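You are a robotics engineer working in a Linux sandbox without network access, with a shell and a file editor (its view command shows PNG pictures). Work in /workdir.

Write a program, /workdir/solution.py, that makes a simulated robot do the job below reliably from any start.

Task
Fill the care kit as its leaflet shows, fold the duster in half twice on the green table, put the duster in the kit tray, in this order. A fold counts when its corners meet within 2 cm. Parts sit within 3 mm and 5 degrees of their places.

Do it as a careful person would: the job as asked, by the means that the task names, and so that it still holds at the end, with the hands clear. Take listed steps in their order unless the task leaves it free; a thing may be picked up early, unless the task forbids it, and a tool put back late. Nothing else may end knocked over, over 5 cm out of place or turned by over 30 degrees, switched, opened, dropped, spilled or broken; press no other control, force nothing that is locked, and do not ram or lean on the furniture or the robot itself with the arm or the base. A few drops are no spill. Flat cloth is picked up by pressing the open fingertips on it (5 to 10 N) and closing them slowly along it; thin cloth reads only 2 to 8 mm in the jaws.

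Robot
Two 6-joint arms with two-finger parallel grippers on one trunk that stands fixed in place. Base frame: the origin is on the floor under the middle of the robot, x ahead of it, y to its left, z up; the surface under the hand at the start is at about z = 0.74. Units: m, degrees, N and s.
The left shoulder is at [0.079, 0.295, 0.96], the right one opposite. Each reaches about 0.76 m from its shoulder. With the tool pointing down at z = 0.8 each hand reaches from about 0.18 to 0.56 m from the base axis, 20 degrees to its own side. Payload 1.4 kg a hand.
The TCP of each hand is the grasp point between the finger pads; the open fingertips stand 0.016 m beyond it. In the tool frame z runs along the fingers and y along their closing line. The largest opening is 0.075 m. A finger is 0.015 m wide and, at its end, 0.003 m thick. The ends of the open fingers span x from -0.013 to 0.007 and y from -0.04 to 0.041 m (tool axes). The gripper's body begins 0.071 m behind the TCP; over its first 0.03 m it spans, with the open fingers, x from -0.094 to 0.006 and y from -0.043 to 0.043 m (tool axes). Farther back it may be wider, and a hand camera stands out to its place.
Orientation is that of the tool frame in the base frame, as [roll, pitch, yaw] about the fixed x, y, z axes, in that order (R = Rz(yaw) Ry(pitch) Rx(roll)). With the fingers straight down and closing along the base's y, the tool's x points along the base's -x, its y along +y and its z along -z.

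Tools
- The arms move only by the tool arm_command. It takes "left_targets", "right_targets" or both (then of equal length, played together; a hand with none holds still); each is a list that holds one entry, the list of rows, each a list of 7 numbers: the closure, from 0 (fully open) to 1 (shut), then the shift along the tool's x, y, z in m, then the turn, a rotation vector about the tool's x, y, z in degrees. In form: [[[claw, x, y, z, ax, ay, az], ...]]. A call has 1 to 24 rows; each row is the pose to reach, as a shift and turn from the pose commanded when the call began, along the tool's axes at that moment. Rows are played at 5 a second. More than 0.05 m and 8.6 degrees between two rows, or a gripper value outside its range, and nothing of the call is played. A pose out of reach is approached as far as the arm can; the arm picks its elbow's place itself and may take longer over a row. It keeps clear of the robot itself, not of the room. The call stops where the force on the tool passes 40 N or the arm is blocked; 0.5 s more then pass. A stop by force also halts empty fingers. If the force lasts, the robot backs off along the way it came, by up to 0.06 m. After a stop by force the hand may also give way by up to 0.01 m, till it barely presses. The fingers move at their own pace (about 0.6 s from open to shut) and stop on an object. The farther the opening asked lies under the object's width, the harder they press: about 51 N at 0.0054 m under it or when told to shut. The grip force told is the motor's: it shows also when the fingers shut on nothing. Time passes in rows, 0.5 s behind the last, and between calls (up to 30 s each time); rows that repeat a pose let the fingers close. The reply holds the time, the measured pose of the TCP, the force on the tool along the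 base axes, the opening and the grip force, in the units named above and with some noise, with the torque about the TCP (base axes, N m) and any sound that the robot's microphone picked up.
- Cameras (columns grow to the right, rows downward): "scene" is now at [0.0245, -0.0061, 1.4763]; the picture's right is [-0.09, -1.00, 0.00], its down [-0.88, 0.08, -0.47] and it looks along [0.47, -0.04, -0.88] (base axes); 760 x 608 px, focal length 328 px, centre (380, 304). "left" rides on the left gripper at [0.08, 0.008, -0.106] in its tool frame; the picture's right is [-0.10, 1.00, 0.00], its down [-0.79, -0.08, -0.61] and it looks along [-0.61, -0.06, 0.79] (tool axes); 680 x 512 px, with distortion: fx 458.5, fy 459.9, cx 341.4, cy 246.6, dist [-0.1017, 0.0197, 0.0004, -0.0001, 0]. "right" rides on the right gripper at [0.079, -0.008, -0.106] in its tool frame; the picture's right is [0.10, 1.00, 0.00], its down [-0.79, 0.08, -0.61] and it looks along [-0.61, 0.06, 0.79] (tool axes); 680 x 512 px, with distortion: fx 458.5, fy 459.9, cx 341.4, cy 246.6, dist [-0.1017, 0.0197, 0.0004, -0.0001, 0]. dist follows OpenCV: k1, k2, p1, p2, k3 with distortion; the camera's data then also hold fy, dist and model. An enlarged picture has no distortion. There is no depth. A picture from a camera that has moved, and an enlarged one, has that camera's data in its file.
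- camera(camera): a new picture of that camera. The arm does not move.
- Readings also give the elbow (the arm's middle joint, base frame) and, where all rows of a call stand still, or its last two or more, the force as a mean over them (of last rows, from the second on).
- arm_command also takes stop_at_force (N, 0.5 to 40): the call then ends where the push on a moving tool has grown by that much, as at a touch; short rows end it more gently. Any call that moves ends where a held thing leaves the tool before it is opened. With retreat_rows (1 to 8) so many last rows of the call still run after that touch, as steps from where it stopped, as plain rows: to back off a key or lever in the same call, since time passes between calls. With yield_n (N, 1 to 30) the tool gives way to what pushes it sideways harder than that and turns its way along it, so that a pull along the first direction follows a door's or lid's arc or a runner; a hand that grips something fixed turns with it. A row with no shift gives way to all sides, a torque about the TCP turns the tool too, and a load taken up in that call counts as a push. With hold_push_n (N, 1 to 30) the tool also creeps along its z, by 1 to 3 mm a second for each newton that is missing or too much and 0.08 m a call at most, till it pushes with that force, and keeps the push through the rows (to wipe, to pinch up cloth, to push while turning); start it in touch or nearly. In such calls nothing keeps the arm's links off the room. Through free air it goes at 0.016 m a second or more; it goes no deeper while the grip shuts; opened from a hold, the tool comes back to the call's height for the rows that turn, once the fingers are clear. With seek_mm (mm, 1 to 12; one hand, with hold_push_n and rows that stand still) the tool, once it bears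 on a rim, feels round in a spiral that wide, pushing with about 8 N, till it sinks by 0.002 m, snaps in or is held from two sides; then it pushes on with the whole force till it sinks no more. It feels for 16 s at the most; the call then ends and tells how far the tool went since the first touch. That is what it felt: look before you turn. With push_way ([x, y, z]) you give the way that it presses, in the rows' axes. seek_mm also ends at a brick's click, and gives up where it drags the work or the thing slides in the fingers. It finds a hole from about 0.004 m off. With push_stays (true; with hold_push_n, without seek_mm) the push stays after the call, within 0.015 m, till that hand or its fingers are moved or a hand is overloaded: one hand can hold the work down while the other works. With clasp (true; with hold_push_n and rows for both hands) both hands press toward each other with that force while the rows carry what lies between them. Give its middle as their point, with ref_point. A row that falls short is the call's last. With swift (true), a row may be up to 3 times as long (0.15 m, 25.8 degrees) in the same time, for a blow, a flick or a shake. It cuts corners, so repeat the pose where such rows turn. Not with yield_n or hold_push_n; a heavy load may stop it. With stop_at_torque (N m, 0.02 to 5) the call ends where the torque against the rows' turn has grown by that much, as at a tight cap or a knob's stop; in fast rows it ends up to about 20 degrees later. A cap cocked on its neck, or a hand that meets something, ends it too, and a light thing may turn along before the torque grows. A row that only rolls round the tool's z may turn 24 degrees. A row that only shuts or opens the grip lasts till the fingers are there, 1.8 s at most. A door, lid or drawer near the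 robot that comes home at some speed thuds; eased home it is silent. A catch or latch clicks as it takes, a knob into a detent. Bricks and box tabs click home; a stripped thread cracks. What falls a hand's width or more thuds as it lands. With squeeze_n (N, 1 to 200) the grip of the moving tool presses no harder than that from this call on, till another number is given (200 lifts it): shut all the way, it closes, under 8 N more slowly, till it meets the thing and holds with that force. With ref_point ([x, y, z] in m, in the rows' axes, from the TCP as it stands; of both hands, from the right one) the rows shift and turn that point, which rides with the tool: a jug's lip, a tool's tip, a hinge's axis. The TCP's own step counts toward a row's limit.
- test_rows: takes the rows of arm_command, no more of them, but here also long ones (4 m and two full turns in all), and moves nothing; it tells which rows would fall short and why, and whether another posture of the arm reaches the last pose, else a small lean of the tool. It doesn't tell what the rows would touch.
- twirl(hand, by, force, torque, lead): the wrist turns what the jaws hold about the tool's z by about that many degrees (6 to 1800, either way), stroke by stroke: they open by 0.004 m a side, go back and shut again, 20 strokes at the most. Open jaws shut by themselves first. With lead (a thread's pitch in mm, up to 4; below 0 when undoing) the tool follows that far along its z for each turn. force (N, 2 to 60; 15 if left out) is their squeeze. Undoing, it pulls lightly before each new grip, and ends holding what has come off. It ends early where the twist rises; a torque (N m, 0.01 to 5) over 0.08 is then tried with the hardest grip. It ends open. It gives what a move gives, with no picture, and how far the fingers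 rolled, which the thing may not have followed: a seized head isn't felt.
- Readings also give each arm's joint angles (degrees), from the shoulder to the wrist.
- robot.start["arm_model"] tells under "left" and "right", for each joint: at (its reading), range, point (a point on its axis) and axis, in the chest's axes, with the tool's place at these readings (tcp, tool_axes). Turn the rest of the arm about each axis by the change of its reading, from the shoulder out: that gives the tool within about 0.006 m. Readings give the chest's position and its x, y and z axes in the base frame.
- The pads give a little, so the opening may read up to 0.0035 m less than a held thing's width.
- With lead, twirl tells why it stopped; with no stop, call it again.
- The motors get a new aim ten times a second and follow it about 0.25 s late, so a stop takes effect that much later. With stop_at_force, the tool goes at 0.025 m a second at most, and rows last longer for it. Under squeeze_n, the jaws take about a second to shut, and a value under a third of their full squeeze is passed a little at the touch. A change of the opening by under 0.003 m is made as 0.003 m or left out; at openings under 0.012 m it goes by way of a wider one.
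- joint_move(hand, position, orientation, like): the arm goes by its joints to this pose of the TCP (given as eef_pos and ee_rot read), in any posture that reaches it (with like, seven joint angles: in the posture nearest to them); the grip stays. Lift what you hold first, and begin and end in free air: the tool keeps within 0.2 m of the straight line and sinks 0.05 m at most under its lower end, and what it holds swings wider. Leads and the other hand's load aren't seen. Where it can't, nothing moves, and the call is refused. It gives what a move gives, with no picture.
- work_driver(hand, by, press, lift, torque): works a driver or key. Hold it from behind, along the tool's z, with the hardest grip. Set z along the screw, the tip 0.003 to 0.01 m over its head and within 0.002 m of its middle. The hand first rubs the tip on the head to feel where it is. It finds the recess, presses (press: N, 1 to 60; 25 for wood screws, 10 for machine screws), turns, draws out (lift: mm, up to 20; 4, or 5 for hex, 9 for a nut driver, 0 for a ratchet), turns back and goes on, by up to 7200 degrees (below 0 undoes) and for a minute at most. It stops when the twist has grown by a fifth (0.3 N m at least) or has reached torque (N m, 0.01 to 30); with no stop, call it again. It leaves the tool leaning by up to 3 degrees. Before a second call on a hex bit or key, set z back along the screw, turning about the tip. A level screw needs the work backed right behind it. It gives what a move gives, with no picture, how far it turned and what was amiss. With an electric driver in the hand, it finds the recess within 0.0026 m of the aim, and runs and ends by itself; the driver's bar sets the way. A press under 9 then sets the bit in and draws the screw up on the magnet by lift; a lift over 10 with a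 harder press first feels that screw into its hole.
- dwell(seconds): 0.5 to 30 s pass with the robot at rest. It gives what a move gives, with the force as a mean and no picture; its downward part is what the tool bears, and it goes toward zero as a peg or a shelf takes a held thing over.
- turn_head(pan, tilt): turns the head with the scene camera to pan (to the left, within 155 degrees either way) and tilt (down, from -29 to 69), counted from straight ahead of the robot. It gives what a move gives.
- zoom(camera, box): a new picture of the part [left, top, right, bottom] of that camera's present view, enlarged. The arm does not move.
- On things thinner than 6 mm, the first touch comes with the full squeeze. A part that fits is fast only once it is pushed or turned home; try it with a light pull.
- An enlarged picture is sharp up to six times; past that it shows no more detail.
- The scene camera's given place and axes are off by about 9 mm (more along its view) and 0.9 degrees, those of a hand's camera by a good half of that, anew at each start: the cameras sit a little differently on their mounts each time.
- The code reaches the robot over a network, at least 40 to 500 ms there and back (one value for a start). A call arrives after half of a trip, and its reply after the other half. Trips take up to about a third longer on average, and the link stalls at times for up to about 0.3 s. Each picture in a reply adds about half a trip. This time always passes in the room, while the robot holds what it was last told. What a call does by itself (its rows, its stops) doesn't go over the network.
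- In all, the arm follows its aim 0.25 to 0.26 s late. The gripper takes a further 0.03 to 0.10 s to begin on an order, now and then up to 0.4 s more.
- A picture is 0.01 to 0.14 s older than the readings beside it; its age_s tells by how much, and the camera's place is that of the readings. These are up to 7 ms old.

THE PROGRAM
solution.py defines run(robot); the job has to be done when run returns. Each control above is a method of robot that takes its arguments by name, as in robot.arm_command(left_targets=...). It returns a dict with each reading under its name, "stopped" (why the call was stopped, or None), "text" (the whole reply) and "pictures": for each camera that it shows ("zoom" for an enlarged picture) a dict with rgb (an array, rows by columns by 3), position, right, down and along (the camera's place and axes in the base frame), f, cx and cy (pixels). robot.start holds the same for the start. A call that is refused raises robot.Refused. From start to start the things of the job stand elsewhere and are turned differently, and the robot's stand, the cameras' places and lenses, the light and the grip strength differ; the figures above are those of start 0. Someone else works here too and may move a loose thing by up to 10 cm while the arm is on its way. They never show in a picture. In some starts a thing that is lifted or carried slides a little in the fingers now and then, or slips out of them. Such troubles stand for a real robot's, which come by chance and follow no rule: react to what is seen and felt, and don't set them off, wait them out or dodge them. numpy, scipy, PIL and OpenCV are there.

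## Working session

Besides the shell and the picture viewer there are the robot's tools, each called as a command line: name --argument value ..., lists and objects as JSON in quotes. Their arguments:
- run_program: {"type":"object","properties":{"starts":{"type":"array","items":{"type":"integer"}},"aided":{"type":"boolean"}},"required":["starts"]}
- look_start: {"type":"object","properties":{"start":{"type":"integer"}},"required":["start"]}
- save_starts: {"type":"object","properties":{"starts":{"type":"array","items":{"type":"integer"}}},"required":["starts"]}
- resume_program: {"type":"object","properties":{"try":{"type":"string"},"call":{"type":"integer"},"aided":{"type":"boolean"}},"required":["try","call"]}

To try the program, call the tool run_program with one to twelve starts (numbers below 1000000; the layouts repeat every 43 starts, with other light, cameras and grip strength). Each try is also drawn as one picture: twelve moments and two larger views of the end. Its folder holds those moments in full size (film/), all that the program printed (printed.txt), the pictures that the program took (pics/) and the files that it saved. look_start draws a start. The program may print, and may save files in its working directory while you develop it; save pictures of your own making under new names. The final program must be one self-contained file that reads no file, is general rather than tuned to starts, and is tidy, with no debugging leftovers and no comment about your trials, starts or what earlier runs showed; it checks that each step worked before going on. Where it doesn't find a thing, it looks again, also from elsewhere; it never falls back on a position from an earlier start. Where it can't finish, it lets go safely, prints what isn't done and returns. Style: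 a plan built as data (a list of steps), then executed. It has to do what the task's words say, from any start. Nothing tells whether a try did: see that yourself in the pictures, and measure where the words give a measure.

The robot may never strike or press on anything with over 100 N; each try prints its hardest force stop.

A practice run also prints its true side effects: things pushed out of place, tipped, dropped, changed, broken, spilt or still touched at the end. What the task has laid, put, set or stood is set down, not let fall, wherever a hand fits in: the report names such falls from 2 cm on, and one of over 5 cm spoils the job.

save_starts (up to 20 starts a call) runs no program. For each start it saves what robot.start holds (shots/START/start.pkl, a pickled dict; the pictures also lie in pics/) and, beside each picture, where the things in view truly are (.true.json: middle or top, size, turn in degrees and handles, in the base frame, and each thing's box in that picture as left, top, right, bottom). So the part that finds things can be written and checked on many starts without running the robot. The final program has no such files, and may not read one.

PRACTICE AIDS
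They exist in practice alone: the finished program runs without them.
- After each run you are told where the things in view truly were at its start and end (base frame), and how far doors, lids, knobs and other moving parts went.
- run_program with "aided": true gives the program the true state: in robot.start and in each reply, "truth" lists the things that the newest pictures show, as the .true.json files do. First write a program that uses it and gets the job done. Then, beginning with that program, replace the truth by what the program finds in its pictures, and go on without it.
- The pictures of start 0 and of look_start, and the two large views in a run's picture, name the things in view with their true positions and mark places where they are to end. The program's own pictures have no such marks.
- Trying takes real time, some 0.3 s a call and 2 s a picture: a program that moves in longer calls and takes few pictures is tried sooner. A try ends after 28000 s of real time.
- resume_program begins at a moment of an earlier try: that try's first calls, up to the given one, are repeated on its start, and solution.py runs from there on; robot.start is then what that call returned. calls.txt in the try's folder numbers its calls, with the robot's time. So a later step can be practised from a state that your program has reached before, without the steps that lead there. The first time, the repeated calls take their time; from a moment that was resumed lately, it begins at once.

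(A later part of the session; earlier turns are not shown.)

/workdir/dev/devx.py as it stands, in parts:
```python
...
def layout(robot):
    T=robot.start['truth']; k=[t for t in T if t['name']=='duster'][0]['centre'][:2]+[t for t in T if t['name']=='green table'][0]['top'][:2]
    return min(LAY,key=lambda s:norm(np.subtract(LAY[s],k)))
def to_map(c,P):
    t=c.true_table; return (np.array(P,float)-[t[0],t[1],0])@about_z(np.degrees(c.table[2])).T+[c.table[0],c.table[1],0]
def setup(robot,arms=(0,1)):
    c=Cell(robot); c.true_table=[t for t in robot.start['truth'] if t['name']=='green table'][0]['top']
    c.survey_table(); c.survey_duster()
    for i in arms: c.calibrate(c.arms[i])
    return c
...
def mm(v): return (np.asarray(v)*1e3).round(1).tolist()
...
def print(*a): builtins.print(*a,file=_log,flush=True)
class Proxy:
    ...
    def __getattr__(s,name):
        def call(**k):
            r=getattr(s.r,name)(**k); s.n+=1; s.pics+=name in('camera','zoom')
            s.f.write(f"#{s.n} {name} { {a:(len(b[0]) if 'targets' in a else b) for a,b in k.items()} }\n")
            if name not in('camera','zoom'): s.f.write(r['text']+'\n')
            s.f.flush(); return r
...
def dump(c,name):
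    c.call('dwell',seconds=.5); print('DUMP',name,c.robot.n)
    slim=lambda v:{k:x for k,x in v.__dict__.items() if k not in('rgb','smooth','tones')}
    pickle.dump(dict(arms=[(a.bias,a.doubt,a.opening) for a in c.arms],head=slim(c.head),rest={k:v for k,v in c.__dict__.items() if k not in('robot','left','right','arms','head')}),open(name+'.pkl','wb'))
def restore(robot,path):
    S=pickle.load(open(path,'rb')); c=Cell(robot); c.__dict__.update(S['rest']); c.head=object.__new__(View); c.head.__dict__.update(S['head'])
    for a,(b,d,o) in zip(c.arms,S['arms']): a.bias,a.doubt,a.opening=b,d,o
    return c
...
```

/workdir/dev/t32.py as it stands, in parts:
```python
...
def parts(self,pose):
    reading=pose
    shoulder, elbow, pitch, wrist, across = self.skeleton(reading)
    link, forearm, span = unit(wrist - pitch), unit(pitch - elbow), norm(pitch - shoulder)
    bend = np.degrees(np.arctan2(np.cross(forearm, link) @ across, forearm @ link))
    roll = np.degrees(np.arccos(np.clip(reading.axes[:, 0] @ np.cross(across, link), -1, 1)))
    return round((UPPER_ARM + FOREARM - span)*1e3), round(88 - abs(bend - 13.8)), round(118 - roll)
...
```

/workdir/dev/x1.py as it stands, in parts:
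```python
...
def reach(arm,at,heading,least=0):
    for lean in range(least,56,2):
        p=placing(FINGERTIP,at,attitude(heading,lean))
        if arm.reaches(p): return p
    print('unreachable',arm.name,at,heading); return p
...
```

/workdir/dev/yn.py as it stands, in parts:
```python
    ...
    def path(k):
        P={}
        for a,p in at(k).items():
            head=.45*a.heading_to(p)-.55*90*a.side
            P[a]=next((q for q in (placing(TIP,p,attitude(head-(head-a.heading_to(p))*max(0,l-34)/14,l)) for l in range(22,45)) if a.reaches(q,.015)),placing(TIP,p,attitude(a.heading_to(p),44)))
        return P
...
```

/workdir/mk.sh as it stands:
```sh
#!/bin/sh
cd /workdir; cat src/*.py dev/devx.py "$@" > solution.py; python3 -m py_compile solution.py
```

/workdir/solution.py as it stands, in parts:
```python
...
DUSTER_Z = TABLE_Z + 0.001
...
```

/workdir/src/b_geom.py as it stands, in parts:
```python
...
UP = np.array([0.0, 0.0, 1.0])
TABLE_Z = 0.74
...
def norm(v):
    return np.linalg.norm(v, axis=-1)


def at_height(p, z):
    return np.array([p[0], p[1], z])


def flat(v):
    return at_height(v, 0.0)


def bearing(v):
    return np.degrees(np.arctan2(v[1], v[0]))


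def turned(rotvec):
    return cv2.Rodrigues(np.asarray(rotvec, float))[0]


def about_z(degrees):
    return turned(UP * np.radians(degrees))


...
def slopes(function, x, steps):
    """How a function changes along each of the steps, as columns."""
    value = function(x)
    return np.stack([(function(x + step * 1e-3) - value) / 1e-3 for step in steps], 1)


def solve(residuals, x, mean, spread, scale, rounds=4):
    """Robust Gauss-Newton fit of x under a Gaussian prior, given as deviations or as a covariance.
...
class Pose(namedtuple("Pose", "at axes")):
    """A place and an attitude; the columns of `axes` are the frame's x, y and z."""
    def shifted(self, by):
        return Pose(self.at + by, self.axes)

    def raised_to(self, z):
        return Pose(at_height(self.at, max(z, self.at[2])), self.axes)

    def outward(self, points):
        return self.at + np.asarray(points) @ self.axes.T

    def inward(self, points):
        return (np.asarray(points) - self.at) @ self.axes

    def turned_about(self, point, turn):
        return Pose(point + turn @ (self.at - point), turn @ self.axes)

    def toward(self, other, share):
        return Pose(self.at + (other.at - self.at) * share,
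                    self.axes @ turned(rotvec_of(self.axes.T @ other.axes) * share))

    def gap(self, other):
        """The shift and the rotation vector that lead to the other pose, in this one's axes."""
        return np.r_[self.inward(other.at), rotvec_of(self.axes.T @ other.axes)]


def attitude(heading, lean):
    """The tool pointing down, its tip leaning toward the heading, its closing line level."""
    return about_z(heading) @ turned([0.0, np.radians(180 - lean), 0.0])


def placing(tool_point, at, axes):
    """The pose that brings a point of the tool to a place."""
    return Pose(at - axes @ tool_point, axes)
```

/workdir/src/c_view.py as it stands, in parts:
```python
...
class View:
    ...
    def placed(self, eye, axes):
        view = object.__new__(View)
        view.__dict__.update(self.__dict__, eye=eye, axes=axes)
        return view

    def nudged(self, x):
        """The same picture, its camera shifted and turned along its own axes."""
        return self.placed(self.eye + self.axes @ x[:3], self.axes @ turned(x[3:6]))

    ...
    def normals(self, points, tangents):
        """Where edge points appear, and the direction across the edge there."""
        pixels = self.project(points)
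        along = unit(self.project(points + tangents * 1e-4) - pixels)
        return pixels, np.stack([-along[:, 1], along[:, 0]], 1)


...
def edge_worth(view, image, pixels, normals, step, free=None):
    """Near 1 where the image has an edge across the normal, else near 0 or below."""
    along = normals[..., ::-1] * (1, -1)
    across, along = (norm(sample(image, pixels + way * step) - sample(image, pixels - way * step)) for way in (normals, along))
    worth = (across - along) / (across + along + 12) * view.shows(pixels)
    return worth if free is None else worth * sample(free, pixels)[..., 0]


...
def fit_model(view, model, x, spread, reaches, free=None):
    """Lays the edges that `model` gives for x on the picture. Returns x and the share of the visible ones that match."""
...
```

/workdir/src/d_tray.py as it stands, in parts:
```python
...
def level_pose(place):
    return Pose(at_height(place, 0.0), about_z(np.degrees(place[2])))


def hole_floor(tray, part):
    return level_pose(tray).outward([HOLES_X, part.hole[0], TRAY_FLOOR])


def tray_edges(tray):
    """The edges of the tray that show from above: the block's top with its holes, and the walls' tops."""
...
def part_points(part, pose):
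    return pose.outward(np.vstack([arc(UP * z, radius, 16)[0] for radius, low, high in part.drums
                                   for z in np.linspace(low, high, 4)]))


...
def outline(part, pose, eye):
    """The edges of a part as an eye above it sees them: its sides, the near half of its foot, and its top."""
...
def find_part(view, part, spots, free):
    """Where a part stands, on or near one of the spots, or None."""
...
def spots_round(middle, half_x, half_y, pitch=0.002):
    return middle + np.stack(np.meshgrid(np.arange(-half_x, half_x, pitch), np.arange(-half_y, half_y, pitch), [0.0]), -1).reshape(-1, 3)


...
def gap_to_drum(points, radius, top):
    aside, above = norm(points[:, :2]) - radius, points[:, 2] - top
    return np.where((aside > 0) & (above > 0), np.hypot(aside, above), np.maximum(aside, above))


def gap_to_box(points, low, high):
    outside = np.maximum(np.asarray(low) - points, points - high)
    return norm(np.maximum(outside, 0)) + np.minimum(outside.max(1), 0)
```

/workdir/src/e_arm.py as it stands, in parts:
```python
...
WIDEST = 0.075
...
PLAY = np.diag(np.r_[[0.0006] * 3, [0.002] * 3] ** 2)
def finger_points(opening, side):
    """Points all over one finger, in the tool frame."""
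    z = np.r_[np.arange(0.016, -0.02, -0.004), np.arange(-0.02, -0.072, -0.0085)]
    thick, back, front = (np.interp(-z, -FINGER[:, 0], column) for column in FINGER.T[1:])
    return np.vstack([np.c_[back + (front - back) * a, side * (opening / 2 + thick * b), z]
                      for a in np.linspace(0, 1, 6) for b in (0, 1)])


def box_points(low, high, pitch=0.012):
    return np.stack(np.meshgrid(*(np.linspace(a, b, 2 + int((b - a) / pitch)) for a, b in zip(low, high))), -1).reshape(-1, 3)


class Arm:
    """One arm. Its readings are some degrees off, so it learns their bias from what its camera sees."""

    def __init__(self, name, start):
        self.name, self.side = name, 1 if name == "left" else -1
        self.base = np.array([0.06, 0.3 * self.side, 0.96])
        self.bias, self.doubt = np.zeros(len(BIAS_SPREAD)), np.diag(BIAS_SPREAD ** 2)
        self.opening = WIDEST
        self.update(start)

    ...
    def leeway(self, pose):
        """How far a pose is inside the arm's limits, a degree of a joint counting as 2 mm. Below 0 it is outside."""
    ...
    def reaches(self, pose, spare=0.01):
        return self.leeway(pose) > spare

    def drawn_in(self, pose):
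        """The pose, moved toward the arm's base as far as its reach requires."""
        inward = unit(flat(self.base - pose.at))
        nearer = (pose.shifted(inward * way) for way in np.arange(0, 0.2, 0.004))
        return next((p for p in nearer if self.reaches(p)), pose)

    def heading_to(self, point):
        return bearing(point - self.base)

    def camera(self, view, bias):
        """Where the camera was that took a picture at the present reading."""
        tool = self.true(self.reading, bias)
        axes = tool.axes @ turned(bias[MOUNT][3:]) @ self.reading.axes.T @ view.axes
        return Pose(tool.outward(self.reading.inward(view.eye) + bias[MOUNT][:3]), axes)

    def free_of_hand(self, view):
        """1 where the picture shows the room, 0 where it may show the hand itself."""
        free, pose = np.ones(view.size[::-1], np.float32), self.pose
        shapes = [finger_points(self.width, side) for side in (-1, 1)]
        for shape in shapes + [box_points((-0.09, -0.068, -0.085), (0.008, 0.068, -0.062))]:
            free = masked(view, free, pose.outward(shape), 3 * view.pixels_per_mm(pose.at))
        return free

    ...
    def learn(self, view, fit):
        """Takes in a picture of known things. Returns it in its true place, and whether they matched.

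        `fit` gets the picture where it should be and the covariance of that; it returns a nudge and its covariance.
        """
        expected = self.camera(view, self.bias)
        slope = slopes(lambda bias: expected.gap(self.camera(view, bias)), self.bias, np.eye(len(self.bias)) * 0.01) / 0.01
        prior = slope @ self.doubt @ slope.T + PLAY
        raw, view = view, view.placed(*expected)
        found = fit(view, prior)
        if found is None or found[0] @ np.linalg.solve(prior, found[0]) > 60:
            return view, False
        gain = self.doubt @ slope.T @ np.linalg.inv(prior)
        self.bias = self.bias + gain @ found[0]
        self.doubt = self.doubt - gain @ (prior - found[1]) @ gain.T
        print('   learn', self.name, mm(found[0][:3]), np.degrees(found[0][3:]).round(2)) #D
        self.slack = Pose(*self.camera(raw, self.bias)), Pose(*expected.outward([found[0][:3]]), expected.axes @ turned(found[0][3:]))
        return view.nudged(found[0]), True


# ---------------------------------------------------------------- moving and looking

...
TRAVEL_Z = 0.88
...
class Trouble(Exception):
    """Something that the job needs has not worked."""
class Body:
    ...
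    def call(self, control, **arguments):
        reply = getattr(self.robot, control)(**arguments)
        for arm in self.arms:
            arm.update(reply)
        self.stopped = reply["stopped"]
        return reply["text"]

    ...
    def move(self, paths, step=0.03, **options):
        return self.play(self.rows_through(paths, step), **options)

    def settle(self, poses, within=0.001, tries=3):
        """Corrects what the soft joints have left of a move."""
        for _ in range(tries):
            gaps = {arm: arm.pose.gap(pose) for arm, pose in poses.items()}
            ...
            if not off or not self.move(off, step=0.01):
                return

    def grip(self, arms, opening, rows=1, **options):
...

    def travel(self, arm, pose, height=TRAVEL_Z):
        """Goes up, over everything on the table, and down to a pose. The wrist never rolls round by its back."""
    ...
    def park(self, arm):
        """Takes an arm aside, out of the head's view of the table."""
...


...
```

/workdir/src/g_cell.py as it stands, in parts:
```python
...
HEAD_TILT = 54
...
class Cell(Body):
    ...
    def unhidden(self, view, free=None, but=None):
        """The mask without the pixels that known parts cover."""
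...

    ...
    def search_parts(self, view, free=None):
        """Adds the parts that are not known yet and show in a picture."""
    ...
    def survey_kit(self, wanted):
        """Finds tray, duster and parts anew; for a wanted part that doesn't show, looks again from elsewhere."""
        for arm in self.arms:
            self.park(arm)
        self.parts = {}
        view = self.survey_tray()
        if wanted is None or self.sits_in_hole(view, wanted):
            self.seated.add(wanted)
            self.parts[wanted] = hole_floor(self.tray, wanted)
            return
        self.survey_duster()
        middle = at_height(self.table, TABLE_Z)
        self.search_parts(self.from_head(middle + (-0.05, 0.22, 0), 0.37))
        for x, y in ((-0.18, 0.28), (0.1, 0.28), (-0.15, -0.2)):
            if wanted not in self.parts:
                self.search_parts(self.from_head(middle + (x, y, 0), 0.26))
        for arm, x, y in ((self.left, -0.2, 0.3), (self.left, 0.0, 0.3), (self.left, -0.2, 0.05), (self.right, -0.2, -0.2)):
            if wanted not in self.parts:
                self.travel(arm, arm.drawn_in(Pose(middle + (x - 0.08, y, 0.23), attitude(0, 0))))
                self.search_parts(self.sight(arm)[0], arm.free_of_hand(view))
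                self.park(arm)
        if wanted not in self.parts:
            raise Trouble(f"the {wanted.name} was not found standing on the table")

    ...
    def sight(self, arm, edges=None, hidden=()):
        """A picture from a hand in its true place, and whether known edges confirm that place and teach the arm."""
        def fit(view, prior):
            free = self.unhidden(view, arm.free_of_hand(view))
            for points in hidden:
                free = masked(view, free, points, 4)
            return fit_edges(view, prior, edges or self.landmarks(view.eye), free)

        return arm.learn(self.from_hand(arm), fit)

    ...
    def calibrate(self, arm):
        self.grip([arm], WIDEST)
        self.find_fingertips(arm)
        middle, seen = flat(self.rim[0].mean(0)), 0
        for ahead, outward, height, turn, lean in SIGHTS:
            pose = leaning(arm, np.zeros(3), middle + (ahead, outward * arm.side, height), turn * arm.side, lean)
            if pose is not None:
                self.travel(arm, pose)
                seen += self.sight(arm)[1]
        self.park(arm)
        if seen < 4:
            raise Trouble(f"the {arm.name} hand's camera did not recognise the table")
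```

```bash
cd /workdir; python3 - <<'E'
s=open('src/e_arm.py').read()
a=s.index('        """Takes in a picture of known things.'); b=s.index("# ---------------------------------------------------------------- moving and looking")
s=s[:a]+'''        """Takes in a picture of known things. Returns it in its true place, and the tool's pose by it, or None.

        `fit` gets the picture where it should be and the covariance of that; it returns a nudge and its covariance.
        """
        expected, tool = self.camera(view, self.bias), self.pose
        slope = slopes(lambda bias: expected.gap(self.camera(view, bias)), self.bias, np.eye(len(self.bias)) * 0.01) / 0.01
        prior = slope @ self.doubt @ slope.T + PLAY
        found = fit(view.placed(*expected), prior)
        if found is None or found[0] @ np.linalg.solve(prior, found[0]) > 60:
            print('   learn', self.name, 'FAILED', found is not None and mm(found[0])) #D
            return view.placed(*expected), None
        gain = self.doubt @ slope.T @ np.linalg.inv(prior)
        self.bias = self.bias + gain @ found[0]
        self.doubt = self.doubt - gain @ (prior - found[1]) @ gain.T
        seen, expected = view.placed(*expected).nudged(found[0]), self.camera(view, self.bias)
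        print('   learn', self.name, mm(self.pose.at - tool.at), mm(Pose(seen.eye, seen.axes).carrying(expected.own(self.pose)).at - self.pose.at)) #D
        return seen, Pose(seen.eye, seen.axes).carrying(expected.own(self.pose))


'''+s[b:]
s=s.replace("expected, tool = self.camera(view, self.bias), self.pose\n","expected = self.camera(view, self.bias)\n        tool = self.pose #D\n")
s=s.replace('''class Arm:
''','''HAND = np.vstack([box_points((-0.094, -0.05, -0.101), (0.006, 0.05, -0.071), 0.015),
                  box_points((0.068, -0.028, -0.137), (0.108, 0.028, -0.097), 0.01),
                  box_points((0.0, -0.02, -0.16), (0.07, 0.02, -0.11), 0.02),
                  box_points((-0.075, -0.035, -0.2), (-0.01, 0.035, -0.1), 0.02)])


class Arm:
''')
open('src/e_arm.py','w').write(s)
s=open('src/b_geom.py').read()
s=s.replace('''    def turned_about(self''','''    def own(self, other):
        """Another pose, told in this one's frame."""
        return Pose(self.inward(other.at), self.axes.T @ other.axes)

    def carrying(self, other):
        """A pose that is told in this one's frame, in the base frame."""
        return Pose(self.outward(other.at), self.axes @ other.axes)

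    def turned_about(self''')
open('src/b_geom.py','w').write(s)
s=open('src/g_cell.py').read()
s=s.replace("seen += self.sight(arm)[1]","seen += self.sight(arm)[1] is not None")
s=s.replace('''"""A picture from a hand in its true place, and whether known edges confirm that place and teach the arm."""''','''"""A picture from a hand in its true place, and the tool's pose by the known edges in it, or None."""''')
s=s.replace('''                self.search_parts(self.sight(arm)[0], arm.free_of_hand(view))
''','''                view = self.sight(arm)[0]
                self.search_parts(view, arm.free_of_hand(view))
''')
open('src/g_cell.py','w').write(s)
E
cat > src/h_kit.py <<'E'
# ---------------------------------------------------------------- filling the kit

STAND_FRONT, STAND_TOP = 0.165, 0.84
PAD = np.array([-0.004, 0.0, 0.002])
SQUEEZE = 25

Grasp = namedtuple("Grasp", "turn lean tips")


def fingers(opening):
    return np.vstack([finger_points(opening, side) for side in (-1, 1)])


def clearance(cell, points, but=None):
    """How far points keep from the robot's stand, the leaflet, the tray's walls and the parts."""
    x, y, z = points.T
    gaps = [np.maximum(x - STAND_FRONT, z - STAND_TOP),
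            np.maximum(cell.table[0] + 0.08 + (z - TABLE_Z) / 4 - x, y - cell.leaflet - 0.005),
            gap_to_box(level_pose(cell.tray).inward(points), (*-TRAY_SIZE / 2, 0.0), (BLOCK_FRONT + WALL, TRAY_SIZE[1] / 2, WALL_TOP))]
    for part, at in cell.parts.items():
        if part is not but:
            tops = [low for _, low, _ in part.drums[1:]] + [part.drums[-1][2]]
            gaps += [gap_to_drum(points - at, radius, top) for (radius, _, _), top in zip(part.drums, tops)]
    return min(gap.min() for gap in gaps)


def grasp_pose(arm, foot, grasp):
    """The tool's pose for a part that stands with its foot at a place."""
    pose = placing(PAD, foot, attitude(arm.heading_to(foot) + grasp.turn, grasp.lean))
    return pose.shifted(UP * (foot[2] + grasp.tips - pose.outward(fingers(0.0))[:, 2].min()))


def best_grasp(cell, arm, part, foot, opening, grasps):
    """The grasp that leaves the most room for the hand and its arm, and of equal ones the plainest."""
    def worth(grasp):
        pose = grasp_pose(arm, foot, grasp)
        room = min(arm.leeway(pose) - 0.006, pose.outward(HAND)[:, 2].min() - TABLE_Z, 0.012)
        if room > 0:
            room = min(room, clearance(cell, pose.outward(shape), part))
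        return room - 0.00003 * (abs(grasp.lean - 10) + abs(grasp.turn)) - 0.0003 * part.tips.index(grasp.tips)

    shape = np.vstack([HAND, fingers(opening)])
    grasp = max(grasps, key=worth)
    print('  grasp', arm.name, part.name, grasp, mm(worth(grasp))) #D
    if worth(grasp) < -0.003:
        raise Trouble(f"the {arm.name} hand has no room at the {part.name}")
    return grasp


def any_grasp(part, least_lean=0):
    return [Grasp(turn, lean, tips) for turn in range(-70, 71, 10) for lean in range(least_lean, 60, 3) for tips in part.tips]


def opening_for(part, play):
    return min(WIDEST, 2 * (part.drums[0][0] + play))


def clear_rise(cell, start, end, shape, but=None, least=0.015):
    """By how much a straight way has to be raised for a shape that rides with the tool to pass everything."""
    points = np.vstack([start.toward(end, share).outward(shape) for share in np.linspace(0, 1, 2 + int(norm(end.at - start.at) / 0.015))])
    return next((rise for rise in np.arange(least, 0.14, 0.005) if clearance(cell, points + UP * rise, but) > 0.01), 0.14)


def go(cell, arm, poses, step=0.03, **options):
    if not cell.move({arm: poses}, step, **options):
        raise Trouble(f"the {arm.name} hand was stopped: {cell.stopped}")


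def confirm_part(cell, arm, part):
    """Measures with a hand's camera where a part stands."""
    view = cell.sight(arm)[0]
    free = cell.unhidden(view, arm.free_of_hand(view), part)
    at = find_part(view, part, spots_round(cell.parts[part], 0.012, 0.012, 0.001), free)
    if at is None:
        raise Trouble(f"the {part.name} is no longer where it was")
    print('  confirm', mm(at - cell.parts[part]), truth_of(cell, part, at)) #D
    cell.parts[part] = at


def pick_up(cell, arm, part, grasps):
    """Takes a part from where it stands. Returns the grasp, and the part's pose in the tool frame."""
    opening = opening_for(part, 0.011)
    grasp = best_grasp(cell, arm, part, cell.parts[part], opening, grasps)
    pose = grasp_pose(arm, cell.parts[part], grasp)
    cell.grip([arm], WIDEST)
    cell.travel(arm, pose.shifted(-pose.axes[:, 2] * 0.12).raised_to(TRAVEL_Z))
    confirm_part(cell, arm, part)
    pose = grasp_pose(arm, cell.parts[part], grasp)
    back = pose.shifted(flat(-pose.axes[:, 2]) * 0.035)
    rise = UP * clear_rise(cell, back, pose, np.vstack([HAND, fingers(WIDEST)]), least=0.03)
    go(cell, arm, [back.raised_to(arm.pose.at[2]), back.shifted(rise)])
    confirm_part(cell, arm, part)
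    pose, arm.opening = grasp_pose(arm, cell.parts[part], grasp), opening
    go(cell, arm, [pose.shifted(rise)] * 2, 0.02)
    cell.settle({arm: pose.shifted(rise)}, 0.002, 1)
    go(cell, arm, [pose], 0.012)
    cell.settle({arm: pose}, 0.0012, 2)
    cell.grip([arm], 0.0, squeeze_n=SQUEEZE)
    print('  gripped', mm(arm.pose.at - pose.at), mm(arm.width), arm.squeeze, cell.stopped) #D
    if not -0.0075 < arm.width - 2 * part.drums[0][0] < 0.003:
        raise Trouble(f"the {part.name} is not in the {arm.name} hand")
    held = arm.pose.own(Pose(cell.parts.pop(part), about_z(bearing(np.cross(pose.axes[:, 1], UP)))))
    return grasp, held._replace(at=held.at * (1, 0, 1))


def carry(cell, arm, part, held, end):
    """Lifts a held part just enough and brings it over a pose."""
    start = arm.pose
    rise = UP * clear_rise(cell, start, end, np.vstack([HAND, fingers(arm.width), part_points(part, held)]))
    go(cell, arm, [start.shifted(rise)], 0.012)
    go(cell, arm, [arm.drawn_in(start.toward(end, share).shifted(rise)) for share in (0.33, 0.67)] + [end.shifted(rise)], 0.025)
    print('  carried', mm(rise[2]), mm(arm.width)) #D


def measure_hold(view, arm, tool, part, held):
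    """The part's pose in the tool frame, by the hand's picture of it."""
    def moved(x):
        pose = held.shifted(held.axes @ x[:3])
        return pose.turned_about(PAD, turned(held.axes @ np.r_[x[3:], 0.0]))

    def model(x):
        return outline(part, tool.carrying(moved(x)), view.eye)

    free = arm.free_of_hand(view)
    trials = [np.array([0.0, 0.0, slid, 0.0, swung]) for slid in np.arange(-0.016, 0.0061, 0.001) for swung in np.arange(-4, 5) * 0.06]
    worth = [edge_worth(view, view.smooth, *(a[None] for a in view.normals(*model(x))), 4.0, free).mean()
             - abs(x[2]) - abs(x[4]) / 10 for x in trials]
    x, share = fit_model(view, model, trials[np.argmax(worth)], [0.0015, 0.001, 0.003, 0.01, 0.04], (8, 5, 3), free)
    print('  hold', mm(x[:3]), np.degrees(x[3:]).round(1), round(share, 2), round(max(worth), 2)) #D
    return moved(x) if share > 0.4 else held


def tool_over(tool, held, foot):
    """The pose near a tool pose that stands the held part upright with its foot at a place."""
    upright = turned(np.cross(tool.axes @ held.axes[:, 2], UP))
    return placing(held.at, foot, upright @ tool.axes)


def let_go_of(cell, arm, part, play):
    cell.grip([arm], opening_for(part, play), squeeze_n=200)
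    start = arm.pose
    go(cell, arm, [start.shifted(UP * clear_rise(cell, start, start, np.vstack([HAND, fingers(WIDEST)]), least=0.04))], 0.012)


def handing_spot(cell, grasp):
    """A spot on the duster that both hands reach."""
    rim = cell.rim[0]
    spots = spots_round(at_height(rim.mean(0), DUSTER_Z), 0.13, 0.13, 0.01)
    outline_mm = (rim[:, :2] * 1000).astype(np.float32)
    for spot in sorted(spots, key=lambda spot: norm(spot - (0.38, 0.0, DUSTER_Z))):
        if (cv2.pointPolygonTest(outline_mm, tuple(spot[:2] * 1000), True) > 50 and clearance(cell, spot[None]) > 0.07
                and cell.left.reaches(grasp_pose(cell.left, spot, grasp), 0.015)):
            return spot
    raise Trouble("there is no free spot on the duster to hand a part over")


def hand_over(cell, part):
    """The left hand stands a part on the duster, where the right one can take it."""
    arm = cell.left
    grasp, held = pick_up(cell, arm, part, any_grasp(part))
    grasp = grasp._replace(turn=0)
    spot = handing_spot(cell, grasp)
    carry(cell, arm, part, held, grasp_pose(arm, spot, grasp))
    view, tool = cell.sight(arm, hidden=[part_points(part, arm.pose.carrying(held))])
    held = measure_hold(view, arm, tool or arm.pose, part, held)
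    pose = tool_over(arm.pose, held, spot)
    go(cell, arm, [pose.shifted(UP * 0.006)], 0.012)
    cell.settle({arm: pose.shifted(UP * 0.006)}, 0.0015, 1)
    cell.move({arm: [pose.shifted(-UP * 0.002)]}, 0.003, stop_at_force=6)
    print('  stood', mm(arm.pose.at - pose.at), cell.stopped) #D
    cell.parts[part] = at_height(arm.pose.outward(held.at), DUSTER_Z)
    let_go_of(cell, arm, part, 0.008)
    cell.park(arm)


def insert(cell, part):
    """The right hand takes a part and sets it into its hole."""
    arm, floor, depth = cell.right, hole_floor(cell.tray, part), BLOCK_TOP - TRAY_FLOOR
    least = next((lean for lean in range(0, 45, 3) if arm.reaches(grasp_pose(arm, cell.parts[part], Grasp(0, lean, part.tips[0])), 0.015)), 45)
    grasp = best_grasp(cell, arm, part, floor, opening_for(part, 0.003), any_grasp(part, least))
    held = pick_up(cell, arm, part, [grasp._replace(turn=turn) for turn in range(-70, 71, 10)])[1]
    carry(cell, arm, part, held, grasp_pose(arm, floor + UP * depth, grasp))
    slack = np.zeros(3)
    for above in (0.004, 0.003):
        view, tool = cell.sight(arm, tray_edges(cell.tray), [part_points(part, arm.pose.carrying(held))])
        if tool is None and above > 0.003:
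            raise Trouble("the kit tray is no longer where it was")
        held = measure_hold(view, arm, tool or arm.pose, part, held)
        if tool is not None:
            slack = arm.pose.outward(held.at) - tool.outward(held.at)
        print('  foot', mm((tool or arm.pose).outward(held.at) - floor), truth_of(cell, part, (tool or arm.pose).outward(held.at))) #D
        pose = tool_over(arm.pose, held, floor + slack + UP * (depth + above))
        go(cell, arm, [pose], 0.01)
        cell.settle({arm: pose}, 0.0006)
    for ahead, aside in ((0, 0), (2, 0), (-2, 0), (1, 2), (-1, -2), (-1, 2), (1, -2), (4, 0), (-4, 0)):
        over = pose.shifted(flat(pose.axes @ held.axes @ (ahead, aside, 0)) / 1000)
        if ahead or aside:
            go(cell, arm, [arm.pose.raised_to(over.at[2]), over], 0.006)
            cell.settle({arm: over}, 0.0006)
        print('  over', mm(arm.pose.at - over.at)) #D
        cell.move({arm: [over.shifted(-UP * (depth + above + 0.001))]}, 0.003, stop_at_force=7)
        print('  down', ahead, aside, mm(arm.pose.at - over.at), arm.force, cell.stopped) #D
        if over.at[2] - arm.pose.at[2] > above + depth / 2:
            break
    else:
        raise Trouble(f"the {part.name} did not go into its hole")
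    cell.parts[part] = floor
    let_go_of(cell, arm, part, 0.003)


def seat_part(cell, part):
    """Looks where a part is and moves it on, until it is seen in its hole."""
    for _ in range(5):
        cell.survey_kit(part)
        if part in cell.seated:
            return
        try:
            if not cell.right.reaches(grasp_pose(cell.right, cell.parts[part], Grasp(0, 20, part.tips[0])), 0.015):
                hand_over(cell, part)
            insert(cell, part)
        except Trouble as trouble:
            print(f"Trying again: {trouble}.")
            recover(cell)
    raise Trouble(f"the {part.name} is not in its hole")


def recover(cell):
    for arm in cell.arms:
        cell.grip([arm], min(WIDEST, arm.width + 0.008), squeeze_n=200, limp=True)
        cell.move({arm: [arm.pose.raised_to(TRAVEL_Z)]}, 0.015, limp=True)

E
cat > dev/ka.py <<'E'
def truth_of(c,part,at):
    T=[t for t in c.robot.truth if t['name']==part.name.replace('dark ','').replace('light ','')]
    if not T: return None
    t=min(T,key=lambda t:norm((to_map(c,t['centre'])-at)[:2])); p=to_map(c,t['centre']); p[2]=t['foot_top_z'][0]
    return 'err',mm(at-p),t['tilt']
def ready(robot):
    s=layout(robot); path=f'/workdir/dev/cal/{s}.pkl'
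    if os.path.exists(path) and not FRESH:
        c=restore(robot,path); c.left.opening=c.right.opening=WIDEST; c.park(c.left); c.park(c.right); c.call('turn_head',pan=0,tilt=HEAD_TILT)
    else:
        c=setup(robot); dump(c,path[:-4])
    c.x0=c.table[0]-.308; return c,s
import os
FRESH=False
def experiment(robot):
    c,s=ready(robot)
    for part in PARTS:
        print('PART',part.name,robot.n,robot.pics); open('tags.txt','a').write(f"{part.name.split()[0]} {robot.pics}\n"); seat_part(c,part)
E
python3 - <<'E'
s=open('/workdir/dev/devx.py').read()
s=s.replace("s.n+=1; s.pics+=name in('camera','zoom')\n","s.n+=1; s.pics+=name in('camera','zoom')\n            if name in('camera','zoom'): s.truth=r.get('truth',[])\n")
open('/workdir/dev/devx.py','w').write(s)
E
./mk.sh dev/ka.py
```

```text
(no output)
```

run_program --starts '[0,8,30,11,14,33]' --aided true

```text
start 0: the program ran to its end; ended at 110 s after 95 calls; force stops 0; side effects: none; picture: runs/060_start0/film.png
truly, at the start (base frame, m): polish tin middle [0.356, 0.335, 0.755], turned 120.0 degrees; oil bottle middle [0.445, 0.283, 0.779], turned 68.0 degrees; buffing brush middle [0.637, 0.288, 0.759], turned 42.0 degrees; filler stick middle [0.701, 0.227, 0.765], turned -64.0 degrees; filler stick middle [0.264, 0.264, 0.765], turned -78.0 degrees; duster middle [0.423, 0.032, 0.74], its own corners [[0.253, 0.196, 0.741], [0.262, -0.128, 0.741], [0.585, -0.125, 0.741], [0.576, 0.198, 0.741]], 100% lying open; green table top [0.535, -0.02, 0.74], turned -90.0 degrees; kit tray top [0.389, -0.286, 0.745], turned -90.0 degrees; kit tray middle [0.43, -0.286, 0.753], turned -90.0 degrees
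truly, at the end (base frame, m): polish tin middle [0.377, -0.003, 0.756], turned 69.0 degrees; oil bottle middle [0.445, 0.283, 0.779], turned 68.0 degrees; buffing brush middle [0.637, 0.288, 0.759], turned 42.0 degrees; filler stick middle [0.701, 0.227, 0.765], turned -64.0 degrees; filler stick middle [0.264, 0.264, 0.765], turned -78.0 degrees; duster middle [0.423, 0.032, 0.74], its own corners [[0.253, 0.196, 0.741], [0.262, -0.128, 0.741], [0.585, -0.125, 0.741], [0.576, 0.198, 0.741]], 100% lying open; green table top [0.535, -0.02, 0.74], turned -90.0 degrees; kit tray top [0.389, -0.286, 0.745], turned -90.0 degrees; kit tray middle [0.43, -0.286, 0.753], turned -90.0 degrees; care kit leaflet middle [0.737, -0.172, 0.873], turned -89.0 degrees

start 8: the program ran to its end; ended at 138 s after 99 calls; force stops 0; side effects: none; picture: runs/060_start8/film.png
truly, at the start (base frame, m): polish tin middle [0.301, 0.248, 0.755], turned 179.0 degrees; oil bottle middle [0.621, 0.328, 0.779], turned 78.0 degrees; buffing brush middle [0.386, 0.275, 0.759], turned 40.0 degrees; filler stick middle [0.478, 0.333, 0.765], turned -32.0 degrees; filler stick middle [0.456, 0.285, 0.765], turned -167.0 degrees; duster middle [0.434, 0.024, 0.74], its own corners [[0.269, 0.193, 0.741], [0.268, -0.131, 0.741], [0.591, -0.137, 0.741], [0.592, 0.186, 0.741]], 100% lying open; green table top [0.535, -0.02, 0.74], turned -90.0 degrees; kit tray top [0.389, -0.286, 0.745], turned -90.0 degrees; kit tray middle [0.43, -0.286, 0.753], turned -90.0 degrees
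truly, at the end (base frame, m): polish tin middle [0.375, 0.013, 0.756], turned 150.0 degrees; oil bottle middle [0.621, 0.328, 0.779], turned 78.0 degrees; buffing brush middle [0.386, 0.275, 0.759], turned 40.0 degrees; filler stick middle [0.478, 0.333, 0.765], turned -32.0 degrees; filler stick middle [0.456, 0.285, 0.765], turned -167.0 degrees; duster middle [0.434, 0.024, 0.74], its own corners [[0.269, 0.193, 0.741], [0.268, -0.131, 0.741], [0.591, -0.137, 0.741], [0.592, 0.186, 0.741]], 100% lying open; green table top [0.535, -0.02, 0.74], turned -90.0 degrees; kit tray middle [0.43, -0.286, 0.753], turned -90.0 degrees; care kit leaflet middle [0.736, -0.244, 0.873], turned -90.0 degrees

start 30: the program ran to its end; ended at 178 s after 131 calls; force stops 0; side effects: none; picture: runs/060_start30/film.png
truly, at the start (base frame, m): polish tin middle [0.379, 0.441, 0.755], turned -51.0 degrees; oil bottle middle [0.397, 0.304, 0.779], turned 178.0 degrees; buffing brush middle [0.605, 0.307, 0.759], turned 144.0 degrees; filler stick middle [0.347, 0.27, 0.765], turned -53.0 degrees; filler stick middle [0.492, 0.451, 0.765], turned -105.0 degrees; duster middle [0.452, 0.068, 0.74], its own corners [[0.27, 0.22, 0.741], [0.301, -0.102, 0.741], [0.623, -0.078, 0.741], [0.592, 0.244, 0.741]], 100% lying open; green table top [0.535, 0.03, 0.74], turned -90.0 degrees; kit tray top [0.389, -0.236, 0.745], turned -90.0 degrees; kit tray middle [0.43, -0.236, 0.753], turned -90.0 degrees
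truly, at the end (base frame, m): polish tin middle [0.525, -0.157, 0.772], turned -145.0 degrees; oil bottle middle [0.397, 0.304, 0.779], turned 178.0 degrees; buffing brush middle [0.605, 0.307, 0.759], turned 144.0 degrees; filler stick middle [0.347, 0.27, 0.765], turned -53.0 degrees; filler stick middle [0.492, 0.451, 0.765], turned -105.0 degrees; duster middle [0.452, 0.068, 0.74], its own corners [[0.27, 0.22, 0.741], [0.301, -0.102, 0.741], [0.623, -0.078, 0.741], [0.592, 0.244, 0.741]], 100% lying open; green table top [0.535, 0.03, 0.74], turned -90.0 degrees; kit tray top [0.389, -0.236, 0.745], turned -90.0 degrees

start 11: the program ran to its end; ended at 263 s after 203 calls; force stops 0; side effects: none; picture: runs/060_start11/film.png
truly, at the start (base frame, m): polish tin middle [0.354, 0.162, 0.755], turned -110.0 degrees; oil bottle middle [0.483, 0.226, 0.779], turned -18.0 degrees; buffing brush middle [0.65, 0.237, 0.759], turned -38.0 degrees; filler stick middle [0.592, 0.128, 0.765], turned 153.0 degrees; filler stick middle [0.503, 0.136, 0.765], turned -172.0 degrees; duster middle [0.488, -0.079, 0.74], its own corners [[0.325, 0.092, 0.741], [0.32, -0.232, 0.741], [0.643, -0.243, 0.741], [0.648, 0.08, 0.741]], 100% lying open; green table top [0.585, -0.12, 0.74], turned -90.0 degrees; kit tray top [0.439, -0.386, 0.745], turned -90.0 degrees; kit tray middle [0.48, -0.386, 0.753], turned -90.0 degrees
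truly, at the end (base frame, m): polish tin middle [0.592, -0.304, 0.76], turned -166.0 degrees; oil bottle middle [0.566, -0.345, 0.774], turned -125.0 degrees; buffing brush middle [0.65, 0.237, 0.759], turned -38.0 degrees; filler stick middle [0.592, 0.128, 0.765], turned 153.0 degrees; filler stick middle [0.503, 0.136, 0.765], turned -172.0 degrees; duster middle [0.488, -0.079, 0.74], its own corners [[0.325, 0.092, 0.741], [0.32, -0.232, 0.741], [0.643, -0.243, 0.741], [0.648, 0.08, 0.741]], 100% lying open; green table top [0.585, -0.12, 0.74], turned -90.0 degrees; kit tray top [0.439, -0.386, 0.745], turned -90.0 degrees

start 14: the program ran to its end; ended at 196 s after 169 calls; force stops 0; side effects: none; picture: runs/060_start14/film.png
truly, at the start (base frame, m): polish tin middle [0.423, 0.418, 0.755], turned 28.0 degrees; oil bottle middle [0.679, 0.383, 0.779], turned -144.0 degrees; buffing brush middle [0.544, 0.39, 0.759], turned 39.0 degrees; filler stick middle [0.738, 0.304, 0.765], turned 170.0 degrees; filler stick middle [0.523, 0.318, 0.765], turned 159.0 degrees; duster middle [0.537, 0.109, 0.74], its own corners [[0.358, 0.264, 0.741], [0.383, -0.058, 0.741], [0.705, -0.04, 0.741], [0.68, 0.282, 0.741]], 100% lying open; green table top [0.635, 0.03, 0.74], turned -90.0 degrees; kit tray top [0.489, -0.236, 0.745], turned -90.0 degrees; kit tray middle [0.53, -0.236, 0.753], turned -90.0 degrees
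truly, at the end (base frame, m): polish tin middle [0.644, -0.156, 0.76], turned -43.0 degrees; oil bottle middle [0.676, -0.215, 0.774], turned 89.0 degrees; buffing brush middle [0.544, 0.39, 0.759], turned 39.0 degrees; filler stick middle [0.738, 0.304, 0.765], turned 170.0 degrees; filler stick middle [0.523, 0.318, 0.765], turned 159.0 degrees; duster middle [0.537, 0.109, 0.74], its own corners [[0.358, 0.264, 0.741], [0.383, -0.058, 0.741], [0.705, -0.04, 0.741], [0.68, 0.282, 0.741]], 100% lying open; green table top [0.635, 0.03, 0.74], turned -90.0 degrees; kit tray top [0.489, -0.236, 0.745], turned -90.0 degrees

start 33: the program ran to its end; ended at 241 s after 182 calls; force stops 0; side effects: none; picture: runs/060_start33/film.png
truly, at the start (base frame, m): polish tin middle [0.403, 0.275, 0.755], turned 30.0 degrees; oil bottle middle [0.552, 0.317, 0.779], turned -18.0 degrees; buffing brush middle [0.486, 0.205, 0.759], turned 69.0 degrees; filler stick middle [0.555, 0.236, 0.765], turned 59.0 degrees; filler stick middle [0.639, 0.307, 0.765], turned 59.0 degrees; duster middle [0.536, -0.031, 0.74], its own corners [[0.356, 0.124, 0.741], [0.383, -0.199, 0.741], [0.705, -0.179, 0.741], [0.679, 0.143, 0.741]], 100% lying open; green table top [0.635, -0.07, 0.74], turned -90.0 degrees; kit tray top [0.489, -0.336, 0.745], turned -90.0 degrees
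truly, at the end (base frame, m): polish tin middle [0.646, -0.253, 0.76], turned -41.0 degrees; oil bottle middle [0.644, -0.314, 0.784], turned -120.0 degrees; buffing brush middle [0.642, -0.364, 0.772], turned 22.0 degrees; filler stick middle [0.555, 0.236, 0.765], turned 59.0 degrees; filler stick middle [0.639, 0.307, 0.765], turned 59.0 degrees; duster middle [0.536, -0.031, 0.74], its own corners [[0.356, 0.124, 0.741], [0.383, -0.199, 0.741], [0.705, -0.179, 0.741], [0.679, 0.143, 0.741]], 100% lying open; green table top [0.635, -0.07, 0.74], turned -90.0 degrees; kit tray top [0.489, -0.336, 0.745], turned -90.0 degrees
```

```bash
cd /workdir; cat runs/060_start0/log.txt | cut -c1-170 | head -120
```

```text
PART polish tin 3 0
   find polish tin [532.6, -188.5] 0.56 0.38
   sits polish tin [-12.7, 5.2, 0.0]
   find polish tin [349.0, 341.4] 0.88 0.73
   find oil bottle [438.1, 290.1] 0.79 0.51
   find buffing brush [629.5, 298.9] 0.88 0.54
   find dark filler stick [693.5, 238.6] 0.86 0.57
   find light filler stick [258.1, 268.0] 0.89 0.59
  grasp left polish tin Grasp(turn=0, lean=9, tips=0.014) 12.0
   learn left [-0.2, -2.6, -0.9] [-0.1, -0.6, 0.0]
   find polish tin [350.5, 340.5] 0.58 0.75
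  confirm [1.5, -0.9, 0.0] ('err', [2.3, -0.9, 0.0], 0)
   learn left [0.4, -0.3, -0.2] [0.0, -0.3, 0.0]
   find polish tin [350.1, 340.1] 0.36 0.69
Trying again: the polish tin is no longer where it was.
   find polish tin [532.8, -188.5] 0.57 0.38
   sits polish tin [-12.5, 5.1, 0.0]
   find polish tin [349.0, 341.4] 0.89 0.73
   find oil bottle [438.1, 290.1] 0.79 0.51
   find buffing brush [629.5, 298.9] 0.86 0.54
   find dark filler stick [693.5, 238.6] 0.86 0.58
   find light filler stick [258.1, 268.0] 0.89 0.59
  grasp left polish tin Grasp(turn=0, lean=9, tips=0.014) 12.0
   learn left [-0.1, 0.2, 0.1] [0.0, -0.1, 0.0]
   find polish tin [350.8, 340.7] 0.55 0.76
  confirm [1.8, -0.7, 0.0] ('err', [2.6, -0.6, 0.0], 0)
   learn left [0.1, -0.1, 0.1] [0.0, -0.2, 0.1]
   find polish tin [350.4, 340.6] 0.46 0.7
Trying again: the polish tin is no longer where it was.
   find polish tin [532.7, -188.4] 0.6 0.38
   sits polish tin [-12.6, 5.2, 0.0]
   find polish tin [349.1, 341.4] 0.85 0.73
   find oil bottle [438.1, 290.1] 0.79 0.51
   find buffing brush [629.5, 298.9] 0.88 0.54
   find dark filler stick [693.4, 238.6] 0.86 0.58
   find light filler stick [258.1, 268.0] 0.87 0.59
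  grasp left polish tin Grasp(turn=0, lean=9, tips=0.014) 12.0
   learn left [0.1, 0.0, -0.0] [-0.0, -0.3, -0.0]
   find polish tin [350.6, 340.7] 0.59 0.75
  confirm [1.5, -0.7, 0.0] ('err', [2.4, -0.7, 0.0], 0)
   learn left [-0.2, -0.0, 0.1] [-0.0, -0.1, 0.2]
   find polish tin [350.8, 340.6] 0.45 0.71
Trying again: the polish tin is no longer where it was.
   find polish tin [532.8, -188.4] 0.54 0.38
   sits polish tin [-12.5, 5.1, 0.0]
   find polish tin [349.0, 341.4] 0.89 0.73
   find oil bottle [438.1, 290.1] 0.79 0.51
   find buffing brush [629.5, 299.0] 0.88 0.54
   find dark filler stick [693.5, 238.6] 0.86 0.57
   find light filler stick [258.1, 268.0] 0.89 0.6
  grasp left polish tin Grasp(turn=0, lean=9, tips=0.014) 12.0
   learn left [-0.2, 0.1, 0.0] [-0.0, -0.2, 0.0]
   find polish tin [350.3, 340.8] 0.61 0.76
  confirm [1.3, -0.6, 0.0] ('err', [2.1, -0.6, 0.0], 0)
   learn left [-0.1, 0.0, 0.1] [-0.0, 0.1, 0.2]
   find polish tin [350.9, 340.6] 0.53 0.71
  confirm [0.6, -0.2, 0.0] ('err', [2.7, -0.8, 0.0], 0)
  gripped [1.2, 0.8, -1.1] 55.0 21.9 None
  carried 15.0 55.0
   learn left [-0.3, 0.5, -0.1] [-0.0, 0.3, 0.2]
  hold [1.8, 0.3, -3.5] [-0.2 -2.5] 0.67 0.44
  stood [-1.3, -0.5, -2.7] None
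  grasp right polish tin Grasp(turn=0, lean=12, tips=0.014) 11.9
  grasp right polish tin Grasp(turn=0, lean=12, tips=0.014) 11.9
   learn right [-0.2, 0.2, 0.5] [-0.5, 0.1, 0.8]
   find polish tin [376.7, 4.9] 0.59 0.68
  confirm [-0.7, 3.7, 0.0] ('err', [1.7, 1.1, 0.0], 0)
   learn right [-0.4, 0.0, 0.6] [-0.7, 0.5, 0.5]
   find polish tin [376.5, 4.5] 0.42 0.68
Trying again: the polish tin is no longer where it was.
   find polish tin [532.8, -188.4] 0.57 0.38
   sits polish tin [-12.5, 5.2, 0.0]
   find polish tin [376.8, 4.3] 0.89 0.73
   find oil bottle [438.1, 290.1] 0.79 0.51
   find buffing brush [629.5, 299.0] 0.88 0.55
   find dark filler stick [693.5, 238.6] 0.86 0.57
   find light filler stick [258.1, 268.0] 0.89 0.59
  grasp right polish tin Grasp(turn=0, lean=12, tips=0.014) 11.9
  grasp right polish tin Grasp(turn=0, lean=12, tips=0.014) 11.9
   learn right [-0.0, 0.1, 0.1] [-0.2, 0.3, 0.3]
   find polish tin [376.8, 5.2] 0.69 0.68
  confirm [-0.0, 1.0, 0.0] ('err', [1.9, 1.5, -1.0], 0)
   learn right [0.4, 0.3, 0.1] [0.5, 0.1, -0.0]
   find polish tin [376.6, 6.4] 0.49 0.7
Trying again: the polish tin is no longer where it was.
ent call last):
  File "solution.py", line 1259, in run
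    try: experiment(Proxy(robot))
         ~~~~~~~~~~^^^^^^^^^^^^^^
  File "solution.py", line 1292, in experiment
    print('PART',part.name,robot.n,robot.pics); open('tags.txt','a').write(f"{part.name.split()[0]} {robot.pics}\n"); seat_part(c,part)
                                                                                                                      ~~~~~~~~~^^^^^^^^
  File "solution.py", line 1214, in seat_part
    raise Trouble(f"the {part.name} is not in its hole")
<run_path>.Trouble: the polish tin is not in its hole

real 138
```

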